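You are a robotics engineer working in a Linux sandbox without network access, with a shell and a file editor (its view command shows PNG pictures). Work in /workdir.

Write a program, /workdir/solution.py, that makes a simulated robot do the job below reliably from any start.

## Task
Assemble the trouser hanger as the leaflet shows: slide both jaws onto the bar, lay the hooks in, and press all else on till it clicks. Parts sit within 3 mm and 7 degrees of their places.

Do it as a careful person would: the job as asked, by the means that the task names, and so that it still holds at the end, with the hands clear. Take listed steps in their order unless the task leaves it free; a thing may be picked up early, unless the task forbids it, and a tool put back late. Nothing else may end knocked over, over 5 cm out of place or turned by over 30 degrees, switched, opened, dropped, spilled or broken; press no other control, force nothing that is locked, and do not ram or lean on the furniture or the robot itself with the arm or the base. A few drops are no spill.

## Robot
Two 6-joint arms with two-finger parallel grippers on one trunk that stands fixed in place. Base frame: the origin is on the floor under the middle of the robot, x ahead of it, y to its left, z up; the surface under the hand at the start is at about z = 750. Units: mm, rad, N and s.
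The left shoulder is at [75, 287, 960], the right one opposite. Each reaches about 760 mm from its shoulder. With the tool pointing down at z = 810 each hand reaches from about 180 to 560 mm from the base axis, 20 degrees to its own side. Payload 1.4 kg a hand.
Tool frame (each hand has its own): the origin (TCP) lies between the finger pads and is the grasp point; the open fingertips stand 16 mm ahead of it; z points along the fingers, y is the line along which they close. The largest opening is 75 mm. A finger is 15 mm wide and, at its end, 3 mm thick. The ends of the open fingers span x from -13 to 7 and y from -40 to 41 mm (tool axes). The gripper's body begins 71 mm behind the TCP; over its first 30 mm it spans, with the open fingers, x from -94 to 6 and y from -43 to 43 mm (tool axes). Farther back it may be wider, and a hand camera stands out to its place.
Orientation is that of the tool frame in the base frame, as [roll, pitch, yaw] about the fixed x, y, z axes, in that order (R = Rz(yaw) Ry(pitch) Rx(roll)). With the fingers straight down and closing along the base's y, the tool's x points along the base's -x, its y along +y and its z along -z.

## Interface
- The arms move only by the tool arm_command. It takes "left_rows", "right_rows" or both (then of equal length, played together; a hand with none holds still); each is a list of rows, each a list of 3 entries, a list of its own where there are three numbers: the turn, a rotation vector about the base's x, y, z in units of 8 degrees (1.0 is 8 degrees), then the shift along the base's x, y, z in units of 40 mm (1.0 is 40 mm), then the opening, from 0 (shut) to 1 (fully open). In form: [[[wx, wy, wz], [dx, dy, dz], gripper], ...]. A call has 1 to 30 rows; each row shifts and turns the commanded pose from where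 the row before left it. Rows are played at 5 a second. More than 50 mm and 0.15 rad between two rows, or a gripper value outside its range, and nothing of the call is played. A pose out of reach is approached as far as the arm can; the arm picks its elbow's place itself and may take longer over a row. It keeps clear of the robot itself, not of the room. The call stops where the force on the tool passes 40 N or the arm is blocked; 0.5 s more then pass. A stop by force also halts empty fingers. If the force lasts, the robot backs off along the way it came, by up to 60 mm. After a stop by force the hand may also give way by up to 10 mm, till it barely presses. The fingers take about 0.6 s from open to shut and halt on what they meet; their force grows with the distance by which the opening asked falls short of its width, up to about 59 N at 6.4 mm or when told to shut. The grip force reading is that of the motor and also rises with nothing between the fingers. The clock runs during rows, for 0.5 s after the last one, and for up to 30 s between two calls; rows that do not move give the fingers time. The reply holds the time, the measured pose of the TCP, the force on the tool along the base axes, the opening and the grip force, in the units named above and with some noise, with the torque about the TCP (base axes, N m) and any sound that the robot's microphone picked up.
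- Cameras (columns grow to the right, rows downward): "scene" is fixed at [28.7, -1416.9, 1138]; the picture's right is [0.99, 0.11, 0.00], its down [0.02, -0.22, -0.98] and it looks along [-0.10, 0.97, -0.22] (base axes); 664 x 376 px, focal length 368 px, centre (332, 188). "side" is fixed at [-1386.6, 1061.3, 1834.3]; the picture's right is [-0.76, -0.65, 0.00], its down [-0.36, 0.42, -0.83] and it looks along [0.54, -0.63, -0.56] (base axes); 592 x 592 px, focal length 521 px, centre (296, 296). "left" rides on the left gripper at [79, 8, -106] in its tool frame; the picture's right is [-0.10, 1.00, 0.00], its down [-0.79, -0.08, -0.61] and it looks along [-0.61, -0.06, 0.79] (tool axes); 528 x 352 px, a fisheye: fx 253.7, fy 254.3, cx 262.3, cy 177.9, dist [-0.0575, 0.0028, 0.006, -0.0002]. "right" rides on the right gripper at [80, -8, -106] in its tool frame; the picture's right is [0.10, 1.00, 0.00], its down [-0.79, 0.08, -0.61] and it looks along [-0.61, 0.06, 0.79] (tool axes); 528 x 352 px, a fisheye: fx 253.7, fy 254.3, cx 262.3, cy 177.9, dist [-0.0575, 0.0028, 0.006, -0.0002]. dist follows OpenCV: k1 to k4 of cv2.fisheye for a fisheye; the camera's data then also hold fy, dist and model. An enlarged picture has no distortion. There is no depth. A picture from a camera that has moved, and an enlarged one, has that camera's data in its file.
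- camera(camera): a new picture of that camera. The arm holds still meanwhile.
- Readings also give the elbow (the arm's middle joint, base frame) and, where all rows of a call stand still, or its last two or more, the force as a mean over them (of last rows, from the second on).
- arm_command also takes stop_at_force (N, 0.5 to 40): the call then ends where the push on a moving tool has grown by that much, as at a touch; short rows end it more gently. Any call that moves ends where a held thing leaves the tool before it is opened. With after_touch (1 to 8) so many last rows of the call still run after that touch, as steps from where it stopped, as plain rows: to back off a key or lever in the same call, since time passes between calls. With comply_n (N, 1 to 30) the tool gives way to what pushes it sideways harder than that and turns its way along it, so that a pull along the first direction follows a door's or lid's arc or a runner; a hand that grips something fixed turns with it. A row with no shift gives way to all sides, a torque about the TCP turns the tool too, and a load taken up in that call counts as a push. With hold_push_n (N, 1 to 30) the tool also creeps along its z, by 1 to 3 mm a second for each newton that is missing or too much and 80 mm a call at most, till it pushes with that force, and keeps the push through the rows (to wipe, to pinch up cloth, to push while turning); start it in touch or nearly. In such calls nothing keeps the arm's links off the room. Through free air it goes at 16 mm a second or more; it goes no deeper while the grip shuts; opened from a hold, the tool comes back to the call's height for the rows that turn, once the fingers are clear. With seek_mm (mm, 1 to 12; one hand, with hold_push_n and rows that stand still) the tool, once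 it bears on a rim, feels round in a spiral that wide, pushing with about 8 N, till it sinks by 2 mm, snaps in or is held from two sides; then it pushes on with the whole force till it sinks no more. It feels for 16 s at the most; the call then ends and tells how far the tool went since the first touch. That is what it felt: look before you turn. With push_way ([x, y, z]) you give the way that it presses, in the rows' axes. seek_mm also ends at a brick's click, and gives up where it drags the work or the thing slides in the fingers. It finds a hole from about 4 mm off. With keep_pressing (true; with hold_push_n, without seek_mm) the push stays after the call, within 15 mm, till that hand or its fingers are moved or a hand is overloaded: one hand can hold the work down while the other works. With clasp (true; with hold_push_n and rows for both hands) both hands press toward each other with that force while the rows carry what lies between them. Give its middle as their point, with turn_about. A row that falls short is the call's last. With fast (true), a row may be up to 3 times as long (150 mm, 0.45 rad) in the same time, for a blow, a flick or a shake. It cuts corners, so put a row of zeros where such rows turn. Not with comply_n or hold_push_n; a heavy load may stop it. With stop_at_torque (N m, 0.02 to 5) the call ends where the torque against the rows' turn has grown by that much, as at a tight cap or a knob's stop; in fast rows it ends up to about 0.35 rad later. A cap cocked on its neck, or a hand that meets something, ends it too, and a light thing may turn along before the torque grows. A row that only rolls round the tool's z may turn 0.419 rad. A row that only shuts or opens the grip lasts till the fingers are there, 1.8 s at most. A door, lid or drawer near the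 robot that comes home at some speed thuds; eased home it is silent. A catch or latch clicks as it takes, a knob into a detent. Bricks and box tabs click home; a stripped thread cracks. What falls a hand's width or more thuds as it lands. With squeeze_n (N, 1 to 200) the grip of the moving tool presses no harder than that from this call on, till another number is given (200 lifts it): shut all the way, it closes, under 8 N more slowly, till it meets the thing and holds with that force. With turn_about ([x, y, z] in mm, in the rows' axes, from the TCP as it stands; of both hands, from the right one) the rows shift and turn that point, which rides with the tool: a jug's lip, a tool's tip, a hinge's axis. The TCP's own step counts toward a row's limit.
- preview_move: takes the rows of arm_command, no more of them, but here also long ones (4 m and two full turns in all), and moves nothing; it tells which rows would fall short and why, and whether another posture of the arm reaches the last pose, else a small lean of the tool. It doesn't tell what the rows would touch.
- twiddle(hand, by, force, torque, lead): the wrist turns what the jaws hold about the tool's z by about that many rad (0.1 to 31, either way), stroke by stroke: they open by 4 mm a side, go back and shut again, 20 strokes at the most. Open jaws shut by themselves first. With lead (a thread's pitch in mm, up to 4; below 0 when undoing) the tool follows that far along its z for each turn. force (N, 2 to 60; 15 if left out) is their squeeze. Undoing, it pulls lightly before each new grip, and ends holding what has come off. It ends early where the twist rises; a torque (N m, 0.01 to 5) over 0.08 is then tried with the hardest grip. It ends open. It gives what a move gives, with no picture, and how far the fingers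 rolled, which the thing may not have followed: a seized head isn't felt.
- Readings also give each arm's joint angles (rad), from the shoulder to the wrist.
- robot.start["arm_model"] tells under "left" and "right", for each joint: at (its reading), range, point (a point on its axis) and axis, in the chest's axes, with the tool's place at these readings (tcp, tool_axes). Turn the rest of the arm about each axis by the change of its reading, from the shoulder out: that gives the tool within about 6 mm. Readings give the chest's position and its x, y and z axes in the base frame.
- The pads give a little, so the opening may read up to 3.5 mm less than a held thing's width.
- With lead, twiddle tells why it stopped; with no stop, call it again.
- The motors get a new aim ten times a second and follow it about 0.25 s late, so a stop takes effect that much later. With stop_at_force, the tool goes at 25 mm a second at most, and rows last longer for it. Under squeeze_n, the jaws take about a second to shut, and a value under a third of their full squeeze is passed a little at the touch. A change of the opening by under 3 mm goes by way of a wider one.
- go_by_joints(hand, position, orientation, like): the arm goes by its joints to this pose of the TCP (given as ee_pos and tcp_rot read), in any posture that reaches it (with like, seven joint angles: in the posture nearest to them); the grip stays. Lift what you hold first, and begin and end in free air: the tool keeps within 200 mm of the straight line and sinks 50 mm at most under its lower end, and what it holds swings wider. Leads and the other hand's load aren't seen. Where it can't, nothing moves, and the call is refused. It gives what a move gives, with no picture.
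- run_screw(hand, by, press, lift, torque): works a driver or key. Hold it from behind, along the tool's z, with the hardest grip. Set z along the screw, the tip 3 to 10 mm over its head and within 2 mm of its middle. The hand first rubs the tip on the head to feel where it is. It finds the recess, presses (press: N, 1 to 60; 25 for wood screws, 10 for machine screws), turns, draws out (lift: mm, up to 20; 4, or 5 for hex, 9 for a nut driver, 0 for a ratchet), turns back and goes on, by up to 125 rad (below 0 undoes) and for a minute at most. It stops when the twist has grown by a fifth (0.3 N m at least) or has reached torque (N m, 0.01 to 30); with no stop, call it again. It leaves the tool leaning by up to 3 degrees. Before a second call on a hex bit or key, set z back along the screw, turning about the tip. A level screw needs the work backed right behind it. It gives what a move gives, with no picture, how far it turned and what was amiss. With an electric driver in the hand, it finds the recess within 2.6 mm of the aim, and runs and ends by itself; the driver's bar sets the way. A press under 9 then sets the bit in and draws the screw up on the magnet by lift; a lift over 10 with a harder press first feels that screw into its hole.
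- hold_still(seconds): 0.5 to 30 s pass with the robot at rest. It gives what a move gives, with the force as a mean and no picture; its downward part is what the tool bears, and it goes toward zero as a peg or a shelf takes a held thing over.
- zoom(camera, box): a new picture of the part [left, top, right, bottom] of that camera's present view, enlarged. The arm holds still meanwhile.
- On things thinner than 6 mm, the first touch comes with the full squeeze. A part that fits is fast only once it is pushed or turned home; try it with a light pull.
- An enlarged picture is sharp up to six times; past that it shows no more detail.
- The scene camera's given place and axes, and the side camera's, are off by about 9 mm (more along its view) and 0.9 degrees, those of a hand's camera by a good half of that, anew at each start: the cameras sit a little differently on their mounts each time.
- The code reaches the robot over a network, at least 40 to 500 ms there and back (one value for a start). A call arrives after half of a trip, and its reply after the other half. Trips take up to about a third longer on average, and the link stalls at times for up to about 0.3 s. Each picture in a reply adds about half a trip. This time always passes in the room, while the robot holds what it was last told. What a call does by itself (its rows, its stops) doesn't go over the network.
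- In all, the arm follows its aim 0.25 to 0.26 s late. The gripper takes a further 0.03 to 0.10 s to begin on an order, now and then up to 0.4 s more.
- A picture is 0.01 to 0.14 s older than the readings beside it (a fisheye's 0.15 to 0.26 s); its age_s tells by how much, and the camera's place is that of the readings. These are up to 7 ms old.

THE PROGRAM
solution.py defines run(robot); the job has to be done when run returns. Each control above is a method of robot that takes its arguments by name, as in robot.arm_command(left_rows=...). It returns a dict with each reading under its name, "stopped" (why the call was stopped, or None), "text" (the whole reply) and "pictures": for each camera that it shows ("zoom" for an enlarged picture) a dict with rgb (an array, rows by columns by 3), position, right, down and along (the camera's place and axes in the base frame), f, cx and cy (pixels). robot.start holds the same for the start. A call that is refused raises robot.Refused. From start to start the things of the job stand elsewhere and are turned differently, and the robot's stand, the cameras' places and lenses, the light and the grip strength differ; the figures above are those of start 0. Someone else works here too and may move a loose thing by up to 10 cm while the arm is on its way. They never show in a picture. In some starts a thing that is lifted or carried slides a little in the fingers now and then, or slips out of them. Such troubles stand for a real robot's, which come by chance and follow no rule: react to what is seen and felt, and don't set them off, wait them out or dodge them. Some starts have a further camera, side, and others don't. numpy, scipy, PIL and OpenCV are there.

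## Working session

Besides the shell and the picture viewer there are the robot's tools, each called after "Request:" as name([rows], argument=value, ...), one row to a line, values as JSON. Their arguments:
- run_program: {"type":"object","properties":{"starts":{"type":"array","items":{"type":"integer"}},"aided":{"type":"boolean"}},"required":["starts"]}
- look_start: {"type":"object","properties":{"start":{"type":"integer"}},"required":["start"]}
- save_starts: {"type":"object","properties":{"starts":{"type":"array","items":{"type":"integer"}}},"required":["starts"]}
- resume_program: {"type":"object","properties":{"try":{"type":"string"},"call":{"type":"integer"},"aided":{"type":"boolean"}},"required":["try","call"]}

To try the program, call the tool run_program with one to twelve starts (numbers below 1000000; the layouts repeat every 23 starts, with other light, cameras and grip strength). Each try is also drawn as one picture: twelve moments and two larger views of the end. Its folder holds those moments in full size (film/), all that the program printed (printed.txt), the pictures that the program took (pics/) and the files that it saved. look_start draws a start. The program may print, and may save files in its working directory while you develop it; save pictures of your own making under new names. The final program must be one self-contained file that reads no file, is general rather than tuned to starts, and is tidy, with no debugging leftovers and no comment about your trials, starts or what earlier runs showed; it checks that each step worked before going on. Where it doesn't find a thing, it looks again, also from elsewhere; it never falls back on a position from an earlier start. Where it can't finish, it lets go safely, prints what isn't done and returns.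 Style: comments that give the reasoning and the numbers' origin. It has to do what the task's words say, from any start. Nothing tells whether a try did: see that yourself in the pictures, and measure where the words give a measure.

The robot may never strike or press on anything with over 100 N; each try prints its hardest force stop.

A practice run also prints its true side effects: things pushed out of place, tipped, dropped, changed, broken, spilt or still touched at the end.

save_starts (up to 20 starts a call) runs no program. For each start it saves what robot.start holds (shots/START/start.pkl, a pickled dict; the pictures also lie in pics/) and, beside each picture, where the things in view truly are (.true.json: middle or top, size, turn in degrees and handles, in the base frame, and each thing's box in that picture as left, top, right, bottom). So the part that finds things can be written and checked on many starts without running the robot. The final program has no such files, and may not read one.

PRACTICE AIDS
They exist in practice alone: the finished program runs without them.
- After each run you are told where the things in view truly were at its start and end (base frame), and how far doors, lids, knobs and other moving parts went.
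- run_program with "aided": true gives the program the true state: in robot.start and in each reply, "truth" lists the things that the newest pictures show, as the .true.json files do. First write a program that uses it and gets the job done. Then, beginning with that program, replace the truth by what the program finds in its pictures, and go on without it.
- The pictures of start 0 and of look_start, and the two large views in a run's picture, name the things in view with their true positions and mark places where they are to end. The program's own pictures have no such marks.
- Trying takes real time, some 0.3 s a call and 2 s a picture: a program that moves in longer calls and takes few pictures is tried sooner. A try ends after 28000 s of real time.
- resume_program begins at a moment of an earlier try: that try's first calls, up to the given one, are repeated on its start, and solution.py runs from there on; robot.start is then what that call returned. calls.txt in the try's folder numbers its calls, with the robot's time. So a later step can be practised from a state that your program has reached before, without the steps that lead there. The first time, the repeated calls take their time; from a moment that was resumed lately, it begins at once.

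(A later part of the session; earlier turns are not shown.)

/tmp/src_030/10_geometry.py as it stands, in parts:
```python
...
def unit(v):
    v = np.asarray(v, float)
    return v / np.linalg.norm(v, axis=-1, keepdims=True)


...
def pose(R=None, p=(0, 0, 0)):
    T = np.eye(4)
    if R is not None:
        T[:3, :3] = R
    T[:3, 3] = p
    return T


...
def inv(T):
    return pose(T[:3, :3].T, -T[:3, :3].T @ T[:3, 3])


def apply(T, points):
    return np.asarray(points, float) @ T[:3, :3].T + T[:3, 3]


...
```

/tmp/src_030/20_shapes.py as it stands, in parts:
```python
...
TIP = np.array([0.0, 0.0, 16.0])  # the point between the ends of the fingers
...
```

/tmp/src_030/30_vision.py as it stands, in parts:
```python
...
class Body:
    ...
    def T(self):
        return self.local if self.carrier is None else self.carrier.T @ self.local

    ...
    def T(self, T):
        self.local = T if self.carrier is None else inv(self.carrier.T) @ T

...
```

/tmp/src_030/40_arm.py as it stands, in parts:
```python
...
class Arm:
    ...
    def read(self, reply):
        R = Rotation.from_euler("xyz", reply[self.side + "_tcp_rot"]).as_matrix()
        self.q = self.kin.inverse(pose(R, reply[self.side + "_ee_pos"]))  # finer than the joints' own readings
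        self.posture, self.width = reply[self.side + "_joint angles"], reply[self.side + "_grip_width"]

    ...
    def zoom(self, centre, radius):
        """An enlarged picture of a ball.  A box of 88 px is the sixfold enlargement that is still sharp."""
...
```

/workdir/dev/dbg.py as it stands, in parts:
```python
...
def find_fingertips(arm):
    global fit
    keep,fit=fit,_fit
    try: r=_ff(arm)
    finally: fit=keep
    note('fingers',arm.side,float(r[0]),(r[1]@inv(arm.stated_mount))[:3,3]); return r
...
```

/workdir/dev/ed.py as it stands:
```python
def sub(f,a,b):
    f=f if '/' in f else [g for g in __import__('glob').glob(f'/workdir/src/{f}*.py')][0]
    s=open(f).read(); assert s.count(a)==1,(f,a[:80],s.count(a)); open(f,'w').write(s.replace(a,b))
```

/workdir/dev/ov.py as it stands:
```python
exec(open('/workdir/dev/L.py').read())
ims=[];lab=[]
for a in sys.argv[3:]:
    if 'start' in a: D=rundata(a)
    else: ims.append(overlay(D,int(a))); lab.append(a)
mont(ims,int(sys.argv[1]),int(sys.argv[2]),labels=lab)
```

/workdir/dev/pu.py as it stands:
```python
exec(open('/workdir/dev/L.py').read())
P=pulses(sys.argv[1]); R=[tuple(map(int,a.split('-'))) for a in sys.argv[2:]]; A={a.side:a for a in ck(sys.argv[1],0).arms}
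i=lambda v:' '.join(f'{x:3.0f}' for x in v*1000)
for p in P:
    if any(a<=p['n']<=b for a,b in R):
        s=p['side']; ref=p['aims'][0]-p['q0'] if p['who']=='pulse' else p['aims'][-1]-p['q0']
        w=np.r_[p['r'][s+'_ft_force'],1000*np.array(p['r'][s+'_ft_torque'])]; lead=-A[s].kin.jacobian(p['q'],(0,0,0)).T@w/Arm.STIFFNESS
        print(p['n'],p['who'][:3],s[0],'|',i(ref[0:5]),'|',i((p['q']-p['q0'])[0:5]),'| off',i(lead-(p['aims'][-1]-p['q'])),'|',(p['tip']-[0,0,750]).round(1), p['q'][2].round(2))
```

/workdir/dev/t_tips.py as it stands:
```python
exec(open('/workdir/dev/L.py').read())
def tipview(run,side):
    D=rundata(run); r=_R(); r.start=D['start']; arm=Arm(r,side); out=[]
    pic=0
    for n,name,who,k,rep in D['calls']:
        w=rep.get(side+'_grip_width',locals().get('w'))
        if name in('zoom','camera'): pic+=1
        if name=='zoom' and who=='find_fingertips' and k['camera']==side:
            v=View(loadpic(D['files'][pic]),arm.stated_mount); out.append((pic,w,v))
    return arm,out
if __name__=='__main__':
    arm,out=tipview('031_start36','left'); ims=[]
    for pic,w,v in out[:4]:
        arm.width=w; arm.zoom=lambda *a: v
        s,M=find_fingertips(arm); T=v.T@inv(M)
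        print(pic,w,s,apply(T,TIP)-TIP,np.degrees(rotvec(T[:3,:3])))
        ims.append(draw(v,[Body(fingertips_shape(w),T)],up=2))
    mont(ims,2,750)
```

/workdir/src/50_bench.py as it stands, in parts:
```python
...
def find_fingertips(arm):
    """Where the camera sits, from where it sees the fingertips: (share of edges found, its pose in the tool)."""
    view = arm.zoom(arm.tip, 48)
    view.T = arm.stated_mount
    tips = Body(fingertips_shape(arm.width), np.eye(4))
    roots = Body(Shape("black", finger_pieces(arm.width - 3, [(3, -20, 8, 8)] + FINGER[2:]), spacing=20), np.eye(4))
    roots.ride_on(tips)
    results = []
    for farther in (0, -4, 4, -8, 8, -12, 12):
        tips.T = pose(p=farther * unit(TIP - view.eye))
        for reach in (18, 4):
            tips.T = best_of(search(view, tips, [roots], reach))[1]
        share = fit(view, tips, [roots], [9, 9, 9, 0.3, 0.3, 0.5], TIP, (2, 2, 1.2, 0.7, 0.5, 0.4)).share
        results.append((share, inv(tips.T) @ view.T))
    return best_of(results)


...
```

View /workdir/pics/v.png

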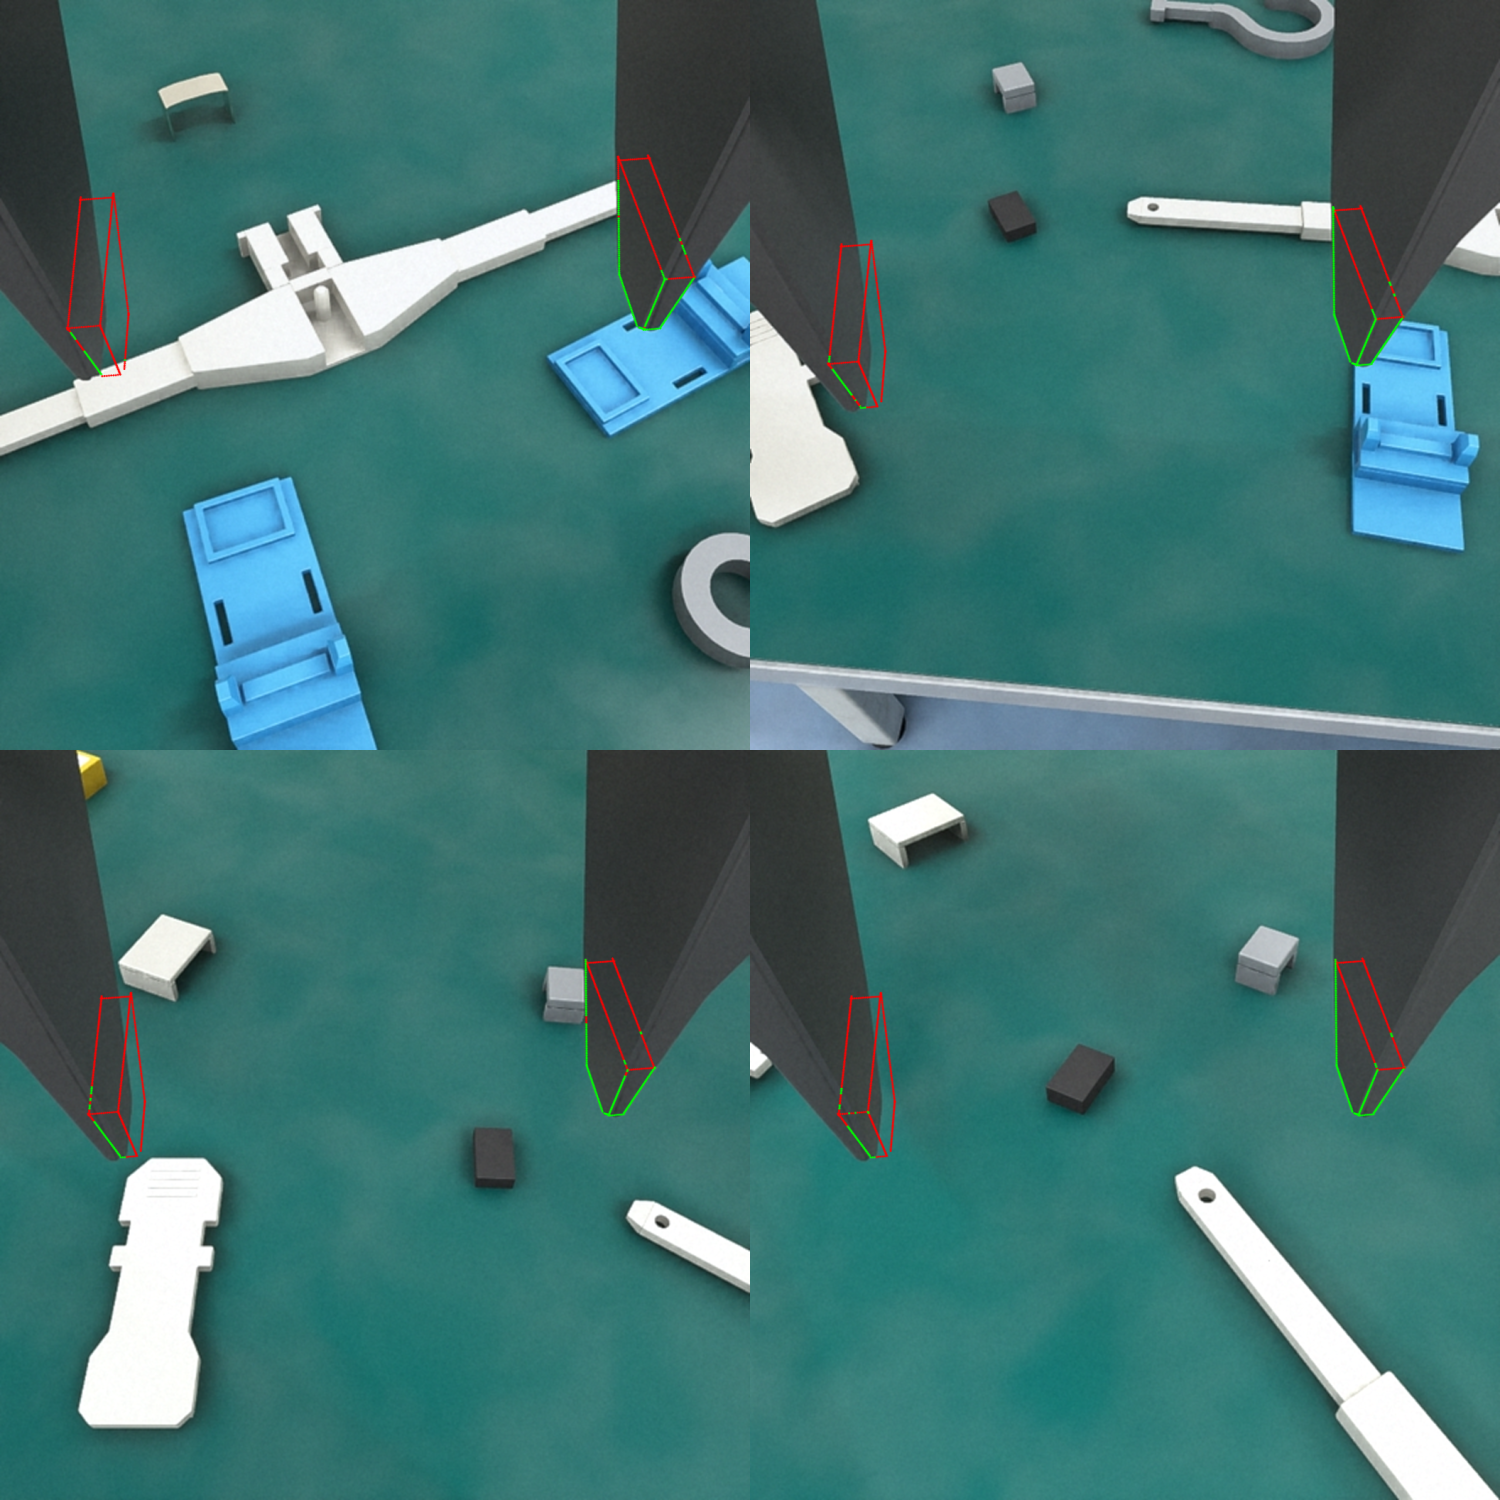

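```bash
cd /workdir; cat dev/ed.py; python3 - <<'EOF'
exec(open('/workdir/dev/ed.py').read())
sub('50','''    for farther in (0, -4, 4, -8, 8, -12, 12):
        tips.T = pose(p=farther * unit(TIP - view.eye))
        for reach in (18, 4):''','''    for farther in range(-28, 29, 4):  # the stated place is off by some 6 mm along the view; this allows for 5 times that
        tips.T = pose(p=farther * unit(TIP - view.eye))
        for reach in (22, 4):''')
sub('50','view = arm.zoom(arm.tip, 48)','view = arm.zoom(arm.tip, 52)')
EOF
cat > /tmp/t.py <<'EOF'
import sys; sys.argv=['x']
src=open('/workdir/dev/t_tips.py').read().split("if __name__")[0]; exec(src)
for run in sorted(glob.glob('/workdir/runs/03[01]_*')):
    run=os.path.basename(run); line=run
    for side in('left','right'):
        arm,out=tipview(run,side)
        for pic,w,v in out:
            arm.width=w; arm.zoom=lambda *a: v
            t=time.process_time(); s,M=find_fingertips(arm); T=v.T@inv(M)
            line+=f' | {side[0]} {s:.2f} {-(apply(T,TIP)-TIP)}'
    print(line,round(time.process_time()-t,1))
EOF
OMP_NUM_THREADS=1 python3 /tmp/t.py | sed 's/  */ /g'
```

```text
def sub(f,a,b):
    f=f if '/' in f else [g for g in __import__('glob').glob(f'/workdir/src/{f}*.py')][0]
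    s=open(f).read(); assert s.count(a)==1,(f,a[:80],s.count(a)); open(f,'w').write(s.replace(a,b))
030_start12 | l 0.95 [-1.61 -2.93 -4.79] | r 0.97 [ 3.47 -6.51 -3.29] 0.4
030_start13 | l 0.99 [-3.96 0.99 -2.43] | r 0.99 [-2.58 3.13 -0.16] 0.4
030_start14 | l 0.99 [-2.19 2.15 -1.56] | r 0.95 [ 0.01 -5.86 -0.16] 0.4
030_start15 | l 0.95 [ 3.23 -1.74 6.96] | r 0.93 [ 4.86 -0.45 -4.84] 0.4
030_start16 | l 0.98 [0.67 3.36 0.25] | r 0.93 [ 0.05 -4.27 2.95] 0.4
030_start17 | l 0.99 [-7.43 -2.2 6.1 ] | r 0.96 [-1.28 -0.29 -3.31] 0.4
030_start18 | l 0.99 [-7.78 -3.82 8.47] | r 0.92 [-0.8 -0.12 -4.01] 0.4
030_start19 | l 0.99 [ 2.14 -3.93 0.02] | r 0.94 [-2.45 -2.19 6.24] 0.4
030_start20 | l 0.97 [-1.01 3.35 -6.23] | r 0.99 [-2.11 2.33 -5.63] 0.4
030_start21 | l 0.99 [3.32 0.89 3.2 ] | r 0.96 [-10.7 -0.27 6.67] 0.4
030_start22 | l 0.99 [-6.98 1.13 3.42] | r 0.94 [-0.85 -2.19 5.99] 0.4
030_start69 | l 0.98 [-0.12 5.41 5.34] | r 0.96 [ 2.79 -7.98 1.57] 0.4
031_start35 | l 0.98 [-0.77 -4.7 0.08] | r 0.94 [-2.11 3.86 -0.09] 0.4
031_start36 | l 0.98 [-6.31 -1.15 17.38] | l 0.91 [-6.18 -1.17 17.42] | l 0.96 [-6.28 -1.18 17.4 ] | l 0.96 [-6.27 -1.19 17.39] | l 0.95 [-6.27 -1.18 17.37] | l 0.96 [-6.13 -1.19 17.34] | l 0.99 [-6.24 -1.18 17.4 ] | r 0.94 [-1.03 -0.54 -0.24] 0.4
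031_start37 | l 0.98 [ 1.17 4.16 -1.56] | r 0.94 [-3.11 4.2 4.7 ] 0.3
031_start38 | l 0.94 [-6.8 -1.45 4.01] | r 0.99 [5.16 0.03 1.41] 0.3
031_start39 | l 0.98 [-3.18 0.01 2.87] | r 0.93 [ 3.73 0.68 -5.49] 0.4
031_start41 | l 0.98 [2.9 6.92 4.78] | r 0.89 [ 4.09 -4.29 -3.3 ] 0.4
031_start42 | l 0.98 [-0.45 -1.31 -0.57] | r 0.93 [-1.05 -0.63 -2.58] 0.4
031_start70 | l 0.98 [-3.53 -0.06 1.95] | r 0.97 [ 2.39 -0.25 2.31] 0.4
031_start71 | l 0.95 [-0.25 -0.67 -4.21] | r 0.99 [-2.24 4.45 10.9 ] 0.4
031_start72 | l 0.96 [-5.07 -5.07 10.23] | r 0.96 [ 1.29 2.2 -0.99] 0.4
031_start75 | l 0.99 [0.57 0.3 1.1 ] | r 0.97 [-6.22 0.44 3.27] 0.4
031_start77 | l 0.95 [ 3.65 5.9 -1.63] | r 0.95 [-3.72 -4.95 2.55] 0.4
```

```bash
cd /workdir; cat runs/031_start41/printed.txt; grep -n -B12 -A6 "missed the button" runs/031_start41/log.txt | grep -v CHECKP | cut -c1-170 | head -60; grep -n -B8 -A6 "was stopped" runs/031_start41/log.txt | cut -c1-200
```

```text
the fingers missed the button
the right arm was stopped: stopped in row 2 (right hand): the force on the tool passed its limit at 40 N (the readings are from after the stop); the commanded pose is now the measured one
the fingers missed the button
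OPEN: []
real 2314 cpu 89
76-[366 p164 480s] >> pick large hook <left hold(0, 88, 3, 0, 56) lean 0 cost 0.9 at [525.  60.] -0>
77-[380 p168 501s] >> insert large hook <left hold(0, 88, 3, 0, 56) lean 0 cost 0.5 at [347.  71.] -90>
78-[410 p176 536s] aligned [-0.53  0.1  10.  ]
79-[414 p176 540s] entered [-1.03 -0.49  6.71]
80-[417 p177 545s] pressed 4 [-0.2  -1.64  0.73]
81-[420 p178 549s] sits large hook 0.95 [-0.28 -0.55  0.6 ] [ 0.09 -0.43 -0.05]
83-[420 p178 549s] ==== advance button
84-[420 p178 549s] >> set_aside button
85-[420 p178 549s] >> pick button <right hold(0.0, 0.0, 4.0, 0.0, 22.0) lean 28 cost 2.9 at [ 611. -213.] -87>
86-[426 p180 561s]    fit locate button 0.97/71 [ 6.51  0.09 -5.28] [-0.4 -0.3  0. ]
87-[428 p181 564s]    fit locate button 0.98/71 [ 7.68  0.52 -4.39] [-0.4 -0.5  0. ]
88:[432 p181 570s] SETBACK the fingers missed the button
90-[434 p181 573s] ==== advance button
91-[434 p181 573s] >> look_for button
93-[439 p184 577s] ==== advance button
94-[439 p184 577s] >> set_aside button
95-[439 p184 577s] >> pick button <right hold(0.0, 0.0, 4.0, 0.0, 22.0) lean 28 cost 3.6 at [ 616. -213.] -75>
96-[443 p186 582s]    fit locate button 0.97/71 [ 3.84  1.64 -2.92] [-0.  -0.5  0. ]
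97-[445 p187 585s]    fit locate button 0.95/71 [ 4.39  2.11 -2.94] [-0.1 -0.8  0. ]
98-[454 p187 599s] REPLY {} stopped in row 2 (right hand): the force on the tool passed its limit at 40 N (the readings are from after the stop); the commanded pose is no
99-[454 p187 599s] SETBACK the right arm was stopped: stopped in row 2 (right hand): the force on the tool passed its limit at 40 N (the readings are from after the stop)
101-[457 p187 603s] ==== advance button
102-[457 p187 603s] >> set_aside button
103-[457 p187 603s] >> pick button <right hold(0.0, 0.0, 4.0, 0.0, 22.0) lean 35 cost 3.8 at [ 615. -212.] -84>
104-[462 p189 608s]    fit locate button 0.97/71 [ 5.08  1.56 -2.57] [-0.  -0.8  0. ]
105-[464 p190 611s]    fit locate button 0.91/71 [ 5.56  1.58 -2.35] [-0.2 -1.2  0. ]
106:[474 p190 625s] SETBACK the fingers missed the button
108-[476 p190 629s] ==== advance button
109-[476 p190 629s] >> look_for button
111-[481 p193 633s] ==== advance button
112-[481 p193 633s] >> set_aside button
91-[434 p181 573s] >> look_for button
92-[439 p184 577s] CHECKPOINT call 439 cpu 48
93-[439 p184 577s] ==== advance button
94-[439 p184 577s] >> set_aside button
95-[439 p184 577s] >> pick button <right hold(0.0, 0.0, 4.0, 0.0, 22.0) lean 28 cost 3.6 at [ 616. -213.] -75>
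96-[443 p186 582s]    fit locate button 0.97/71 [ 3.84  1.64 -2.92] [-0.  -0.5  0. ]
97-[445 p187 585s]    fit locate button 0.95/71 [ 4.39  2.11 -2.94] [-0.1 -0.8  0. ]
98-[454 p187 599s] REPLY {} stopped in row 2 (right hand): the force on the tool passed its limit at 40 N (the readings are from after the stop); the commanded pose is now the measured one
99:[454 p187 599s] SETBACK the right arm was stopped: stopped in row 2 (right hand): the force on the tool passed its limit at 40 N (the readings are from after the stop); the commanded pose is now th
100-[457 p187 603s] CHECKPOINT call 457 cpu 48
101-[457 p187 603s] ==== advance button
102-[457 p187 603s] >> set_aside button
103-[457 p187 603s] >> pick button <right hold(0.0, 0.0, 4.0, 0.0, 22.0) lean 35 cost 3.8 at [ 615. -212.] -84>
104-[462 p189 608s]    fit locate button 0.97/71 [ 5.08  1.56 -2.57] [-0.  -0.8  0. ]
105-[464 p190 611s]    fit locate button 0.91/71 [ 5.56  1.58 -2.35] [-0.2 -1.2  0. ]
```

```bash
cd /workdir; sed -n 106,140p runs/031_start41/log.txt | grep -v CHECKP | cut -c1-150; python3 dev/pu.py 031_start41 426-476 | cut -c1-170 | head -60; python3 dev/ov.py 5 330 031_start41 179 180 181 182 187 188 190 191 195 196; grep -h "fit locate button" runs/03[01]_*/log.txt | wc -l;  grep "fit locate button" runs/03[01]_*/log.txt | cut -c6-120
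```

```text
[474 p190 625s] SETBACK the fingers missed the button
[476 p190 629s] ==== advance button
[476 p190 629s] >> look_for button
[481 p193 633s] ==== advance button
[481 p193 633s] >> set_aside button
[481 p193 633s] >> pick button <right hold(0.0, 0.0, 4.0, 0.0, 22.0) lean 35 cost 4.7 at [ 642. -221.] -75>
[485 p195 638s]    fit locate button 0.97/71 [ 2.82  1.06 -1.56] [ 0.  -0.8  0. ]
[487 p196 641s]    fit locate button 0.85/71 [ 1.87  0.48 -1.01] [-0.1 -0.4  0. ]
[497 p197 655s] >> set_down <right hold(0.0, 0.0, 4.0, 0.0, 22.0) lean 35 cost 4.4 at [400.   0.] -15>
[509 p199 672s] ==== advance button
[509 p199 672s] >> pick button <left hold(0.0, 0.0, 4.0, 0.0, 22.0) lean 0 cost 0.3 at [397.  -4.] -57>
[526 p203 701s] >> insert button <left hold(0.0, 0.0, 4.0, 0.0, 22.0) lean 0 cost 0.3 at [346.  69.] -61>
[538 p208 714s] aligned [0.66 0.43 8.75]
[540 p208 717s] entered [-0.29 -1.93  4.24]
[542 p209 719s] REPLY {'heard': 'snap'} 
[545 p210 722s] ==== advance neck cover
[545 p210 722s] >> pick neck cover <left hold(0.0, 0.0, 4.0, 0.0, 35.0) lean 0 cost 0.3 at [426. 179.] -180>
[558 p215 742s] >> insert neck cover <left hold(0.0, 0.0, 4.0, 0.0, 35.0) lean 0 cost 0.3 at [375.  71.] -90>
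[572 p221 759s] aligned [ 0.53  0.82 12.04]
[575 p221 763s] entered [-0.5  -2.    7.47]
[578 p222 768s] pressed 4 [-0.14 -1.3   0.06]
[579 p222 771s] REPLY {'heard': 'snap'} 
[579 p222 771s] pressed 10 [-0.15 -1.   -0.64]
[582 p223 774s] ==== advance jaw on the left
[582 p223 774s] >> set_aside jaw
[582 p223 774s] >> pick jaw <left hold(0.0, 0.0, 12.0, 0.0, 36.0) lean 20 cost 3.2 at [598. 223.] -131>
[605 p227 805s] >> set_down <left hold(0.0, 0.0, 12.0, 0.0, 36.0) lean 20 cost 1.5 at [466. 175.] -90>
[616 p229 821s] ==== advance jaw on the left
[616 p229 821s] >> pick jaw <left hold(0.0, 0.0, 12.0, 0.0, 36.0) lean 0 cost 0.4 at [466. 175.] -90>
427 fol r |  -4  29  20 -55   3 |  -3  37  18 -52   1 | off  -1   7   0  20   6  -2 | [ 610.5 -213.1   13.4] 1.14
429 pul r |  -0  64  -0 -63  53 |   2   9   2 -19  11 | off   0  12  13  67  14   1 | [ 613.  -213.4    9.7] 1.14
430 pul r |  -1  61  -1 -23  41 |   0   4   1  -3   4 | off  -0   4   7  29  12  -2 | [ 612.7 -214.3    7.6] 1.14
431 pul r |  -1  55  -2   4  -1 |  -0   4  -1   0  -0 | off  -1  -2  -1  -3  11  -0 | [ 612.  -214.5    5.6] 1.14
432 fin r |  -1   2  -1   4  -1 |  -1  -9   0   2  -1 | off   2  -6   1 -24  -2  -1 | [ 613.  -214.5   10. ] 1.14
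433 fin r |  -1   2  -1   4  -1 |   0   0  -1   0   2 | off   3  -7 -13 -89  -2  -2 | [ 613.2 -214.6   10. ] 1.14
434 fol r |  -2 -37 -34  76  -1 |  -0 -45 -35  72  -1 | off   6 -12 -15 -94 -11   2 | [ 614.9 -214.1   39.6] 1.11
435 fol r | -14 -326 191 239 -69 | -13 -323 181 240 -61 | off  -5  16  14 133  20  -3 | [ 540.6 -226.2  130.8] 1.29
440 fol r | -11 350 -222 -213 -62 | -10 351 -210 -214 -58 | off  -4   1  13   5  12  -1 | [ 612.7 -215.    31. ] 1.08
444 fol r |   7  24  25 -62  48 |   6  33  26 -59  39 | off   1   8   3  22  -7   0 | [ 612.5 -214.8    9.4] 1.11
446 pul r |   1  -6   2 -28 -39 |  -1   1  -3 -13 -20 | off  -2   1  -5 -28 -11 -16 | [ 616.1 -212.    10.7] 1.11
447 pul r |  -0  29   6   6 -17 |  -1  21   1  -1 -13 | off  -3  22  17 119  -5 -13 | [ 611.8 -212.4   -0.9] 1.11
448 pul r |   2 -55   4 -15 -14 |   2 -41  -0  -8  -7 | off  -3 -32 -16 -135   7 -26 | [ 621.6 -210.3   21.9] 1.11
449 pul r |  -1  22  -0  55   5 |  -2   1   2  30  -2 | off  -8  -0   6  22  10 -23 | [ 613.9 -213.7   18.1] 1.11
450 pul r |   1  36   3 -36 -33 |  -0  25   1 -20 -18 | off   4  21  19  96 -26  -5 | [ 613.7 -212.1    5.8] 1.11
451 pul r |   1  12   1  -1  -4 |   1   0  -1   2   1 | off  -0   4  15  95  -3  -3 | [ 613.8 -212.8    5.7] 1.11
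452 pul r |   0  45  -1 -31   1 |   0   2  -2  -1   0 | off   8 -18 -26 -142 -14   5 | [ 614.3 -212.5    5.4] 1.11
453 pul r |   0  44   1 -31  33 |  -0   1   1  -2   1 | off   4  -3  -2 -20 -11   6 | [ 614.4 -212.8    4.6] 1.11
454 fin r |   0   5   0  -3   2 |  -1 -18   7  -2   3 | off  -1 -19   6 -11  -2  13 | [ 616.4 -213.3   12.5] 1.11
455 fin r |   0   5   0  -3   2 |   1   1  -3   3   3 | off  -5  -4  -9 -44  19  -6 | [ 616.4 -213.5   12.4] 1.11
456 fol r |   0 -28 -29  59   2 |   0 -16 -43  78  -1 | off   1   3 -30 -83  -1  -5 | [ 613.8 -213.5   28.8] 1.07
458 fol r |   0  -3  -9  14   2 |  -0  -1  -6  10   1 | off  -2  -1  -3 -36   7  -2 | [ 613.4 -213.8   30.5] 1.07
459 fol r |  13 -119 269 -291 100 |  13 -116 266 -283  97 | off   2  -1  -6  -2  -6   1 | [ 614.3 -213.4   32.3] 1.33
463 fol r | -12  65 -41 -28  27 | -13  70 -40 -27  23 | off  -2   7   9  53   4  -4 | [ 622.7 -222.5   10.3] 1.29
465 pul r |   0  27   3 -39 -22 |   0  23   2 -32 -16 | off  -6  22  20  95   4 -23 | [ 624.8 -220.7    0.5] 1.3
466 pul r |   0 -49  -1  39  13 |   1 -30  -1  24   2 | off   3 -22 -11 -76  -9 -12 | [ 625.4 -222.    14.8] 1.29
467 pul r |  -1  43   0 -19 -10 |  -0  27  -2  -5  -4 | off  -1   8  -6   2  -4 -20 | [ 622.4 -223.5    1.4] 1.29
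468 pul r |  -0 -66   1 -30   8 |   1  -7   2  -3   2 | off   1   1  11  53  -1  13 | [ 623.9 -222.5    5.2] 1.29
469 pul r |  -1  39  -0 -33  46 |   0   1  -1  -9  11 | off   0  11   9  37   6   2 | [ 626.1 -224.     5.8] 1.29
470 pul r |  -1  39   0  18 -30 |  -2   0  -1   1  -3 | off  -5  -2  -7 -33   8  -2 | [ 626.2 -224.5    5.8] 1.29
471 pul r |  -0  42   1  24 -40 |   0   0   1  -0  -3 | off  -4 -11 -14 -70   7  -0 | [ 626.  -223.8    5.5] 1.29
472 pul r |  -0  45   0  28 -32 |   1   1  -2   3  -0 | off   5   2  -0  -3  -3  10 | [ 625.7 -223.     5.1] 1.29
473 pul r |  -1  44   1  27  -4 |  -0   0   3   2  -2 | off  -6  -8  -4 -31  19   0 | [ 624.1 -223.2    3.7] 1.29
474 fin r |  -1   7  -0   7  -4 |  -0  -3  -2   7   1 | off  -3   5  15  72  12  -0 | [ 623.9 -223.6    5.2] 1.29
475 fin r |  -1   7  -0   7  -4 |  -1   0   0  -0  -1 | off  -1   2  14  66   6   7 | [ 624.  -224.1    5.1] 1.29
476 fol r |  -1 -45 -26  84  -4 |  -1 -53 -18  76   0 | off  -2 -10   4 -27  10   5 | [ 622.2 -224.7   32.4] 1.27
24
030_start12/log.txt:[356 p180 491s]    fit locate button 0.99/70 [ 1.88 -1.32 -1.47] [-0.4 -0.1  0. ]
030_start12/log.txt:[358 p181 495s]    fit locate button 0.98/71 [ 1.24 -0.42 -0.98] [-0.4 -0.5  0. ]
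030_start13/log.txt:[377 p200 376s]    fit locate button 0.97/71 [ 3.78  0.51 -2.46] [-0.3 -0.4  0. ]
030_start13/log.txt:[379 p201 378s]    fit locate button 0.87/71 [ 2.46  0.33 -1.38] [-0.2 -0.7  0. ]
030_start17/log.txt:[374 p182 438s]    fit locate button 0.99/69 [0.3  0.38 1.68] [ 0.3  0.1 -0. ]
030_start18/log.txt:[366 p165 420s]    fit locate button 0.98/71 [ 4.86 -0.43 -3.94] [-0.3 -0.2  0. ]
030_start18/log.txt:[368 p166 423s]    fit locate button 0.91/71 [ 5.46  0.24 -3.32] [-0.1 -0.6  0. ]
030_start18/log.txt:[390 p169 449s]    fit locate button 0.99/71 [-0.83  3.45 -2.61] [0.5 0.4 0. ]
030_start20/log.txt:[312 p156 336s]    fit locate button 0.97/71 [ 1.7  -0.18 -1.49] [-0.3 -0.1  0. ]
030_start22/log.txt:[145 p111 111s]    fit locate button 0.00/70 [0. 0. 0.] [0. 0. 0.]
030_start69/log.txt:[369 p172 454s]    fit locate button 0.97/71 [ 1.19  0.27 -0.89] [-0.2 -0.6  0. ]
031_start36/log.txt:[518 p212 639s]    fit locate button 0.91/71 [ 1.47  0.15 -0.77] [-0.2 -0.9  0. ]
031_start41/log.txt:[426 p180 561s]    fit locate button 0.97/71 [ 6.51  0.09 -5.28] [-0.4 -0.3  0. ]
031_start41/log.txt:[428 p181 564s]    fit locate button 0.98/71 [ 7.68  0.52 -4.39] [-0.4 -0.5  0. ]
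031_start41/log.txt:[443 p186 582s]    fit locate button 0.97/71 [ 3.84  1.64 -2.92] [-0.  -0.5  0. ]
031_start41/log.txt:[445 p187 585s]    fit locate button 0.95/71 [ 4.39  2.11 -2.94] [-0.1 -0.8  0. ]
031_start41/log.txt:[462 p189 608s]    fit locate button 0.97/71 [ 5.08  1.56 -2.57] [-0.  -0.8  0. ]
031_start41/log.txt:[464 p190 611s]    fit locate button 0.91/71 [ 5.56  1.58 -2.35] [-0.2 -1.2  0. ]
031_start41/log.txt:[485 p195 638s]    fit locate button 0.97/71 [ 2.82  1.06 -1.56] [ 0.  -0.8  0. ]
031_start41/log.txt:[487 p196 641s]    fit locate button 0.85/71 [ 1.87  0.48 -1.01] [-0.1 -0.4  0. ]
031_start70/log.txt:[411 p176 485s]    fit locate button 0.99/70 [ 0.8  -1.39 -2.79] [-0.3  0.5  0. ]
031_start70/log.txt:[413 p177 487s]    fit locate button 0.99/70 [ 0.88 -2.   -3.3 ] [-0.4  0.5  0. ]
031_start75/log.txt:[365 p182 377s]    fit locate button 0.99/69 [-0.51  1.   -2.7 ] [-0.1  0.1 -0. ]
031_start75/log.txt:[367 p183 379s]    fit locate button 0.99/69 [-0.16  0.9  -2.11] [ 0.1 -0.1  0. ]
```

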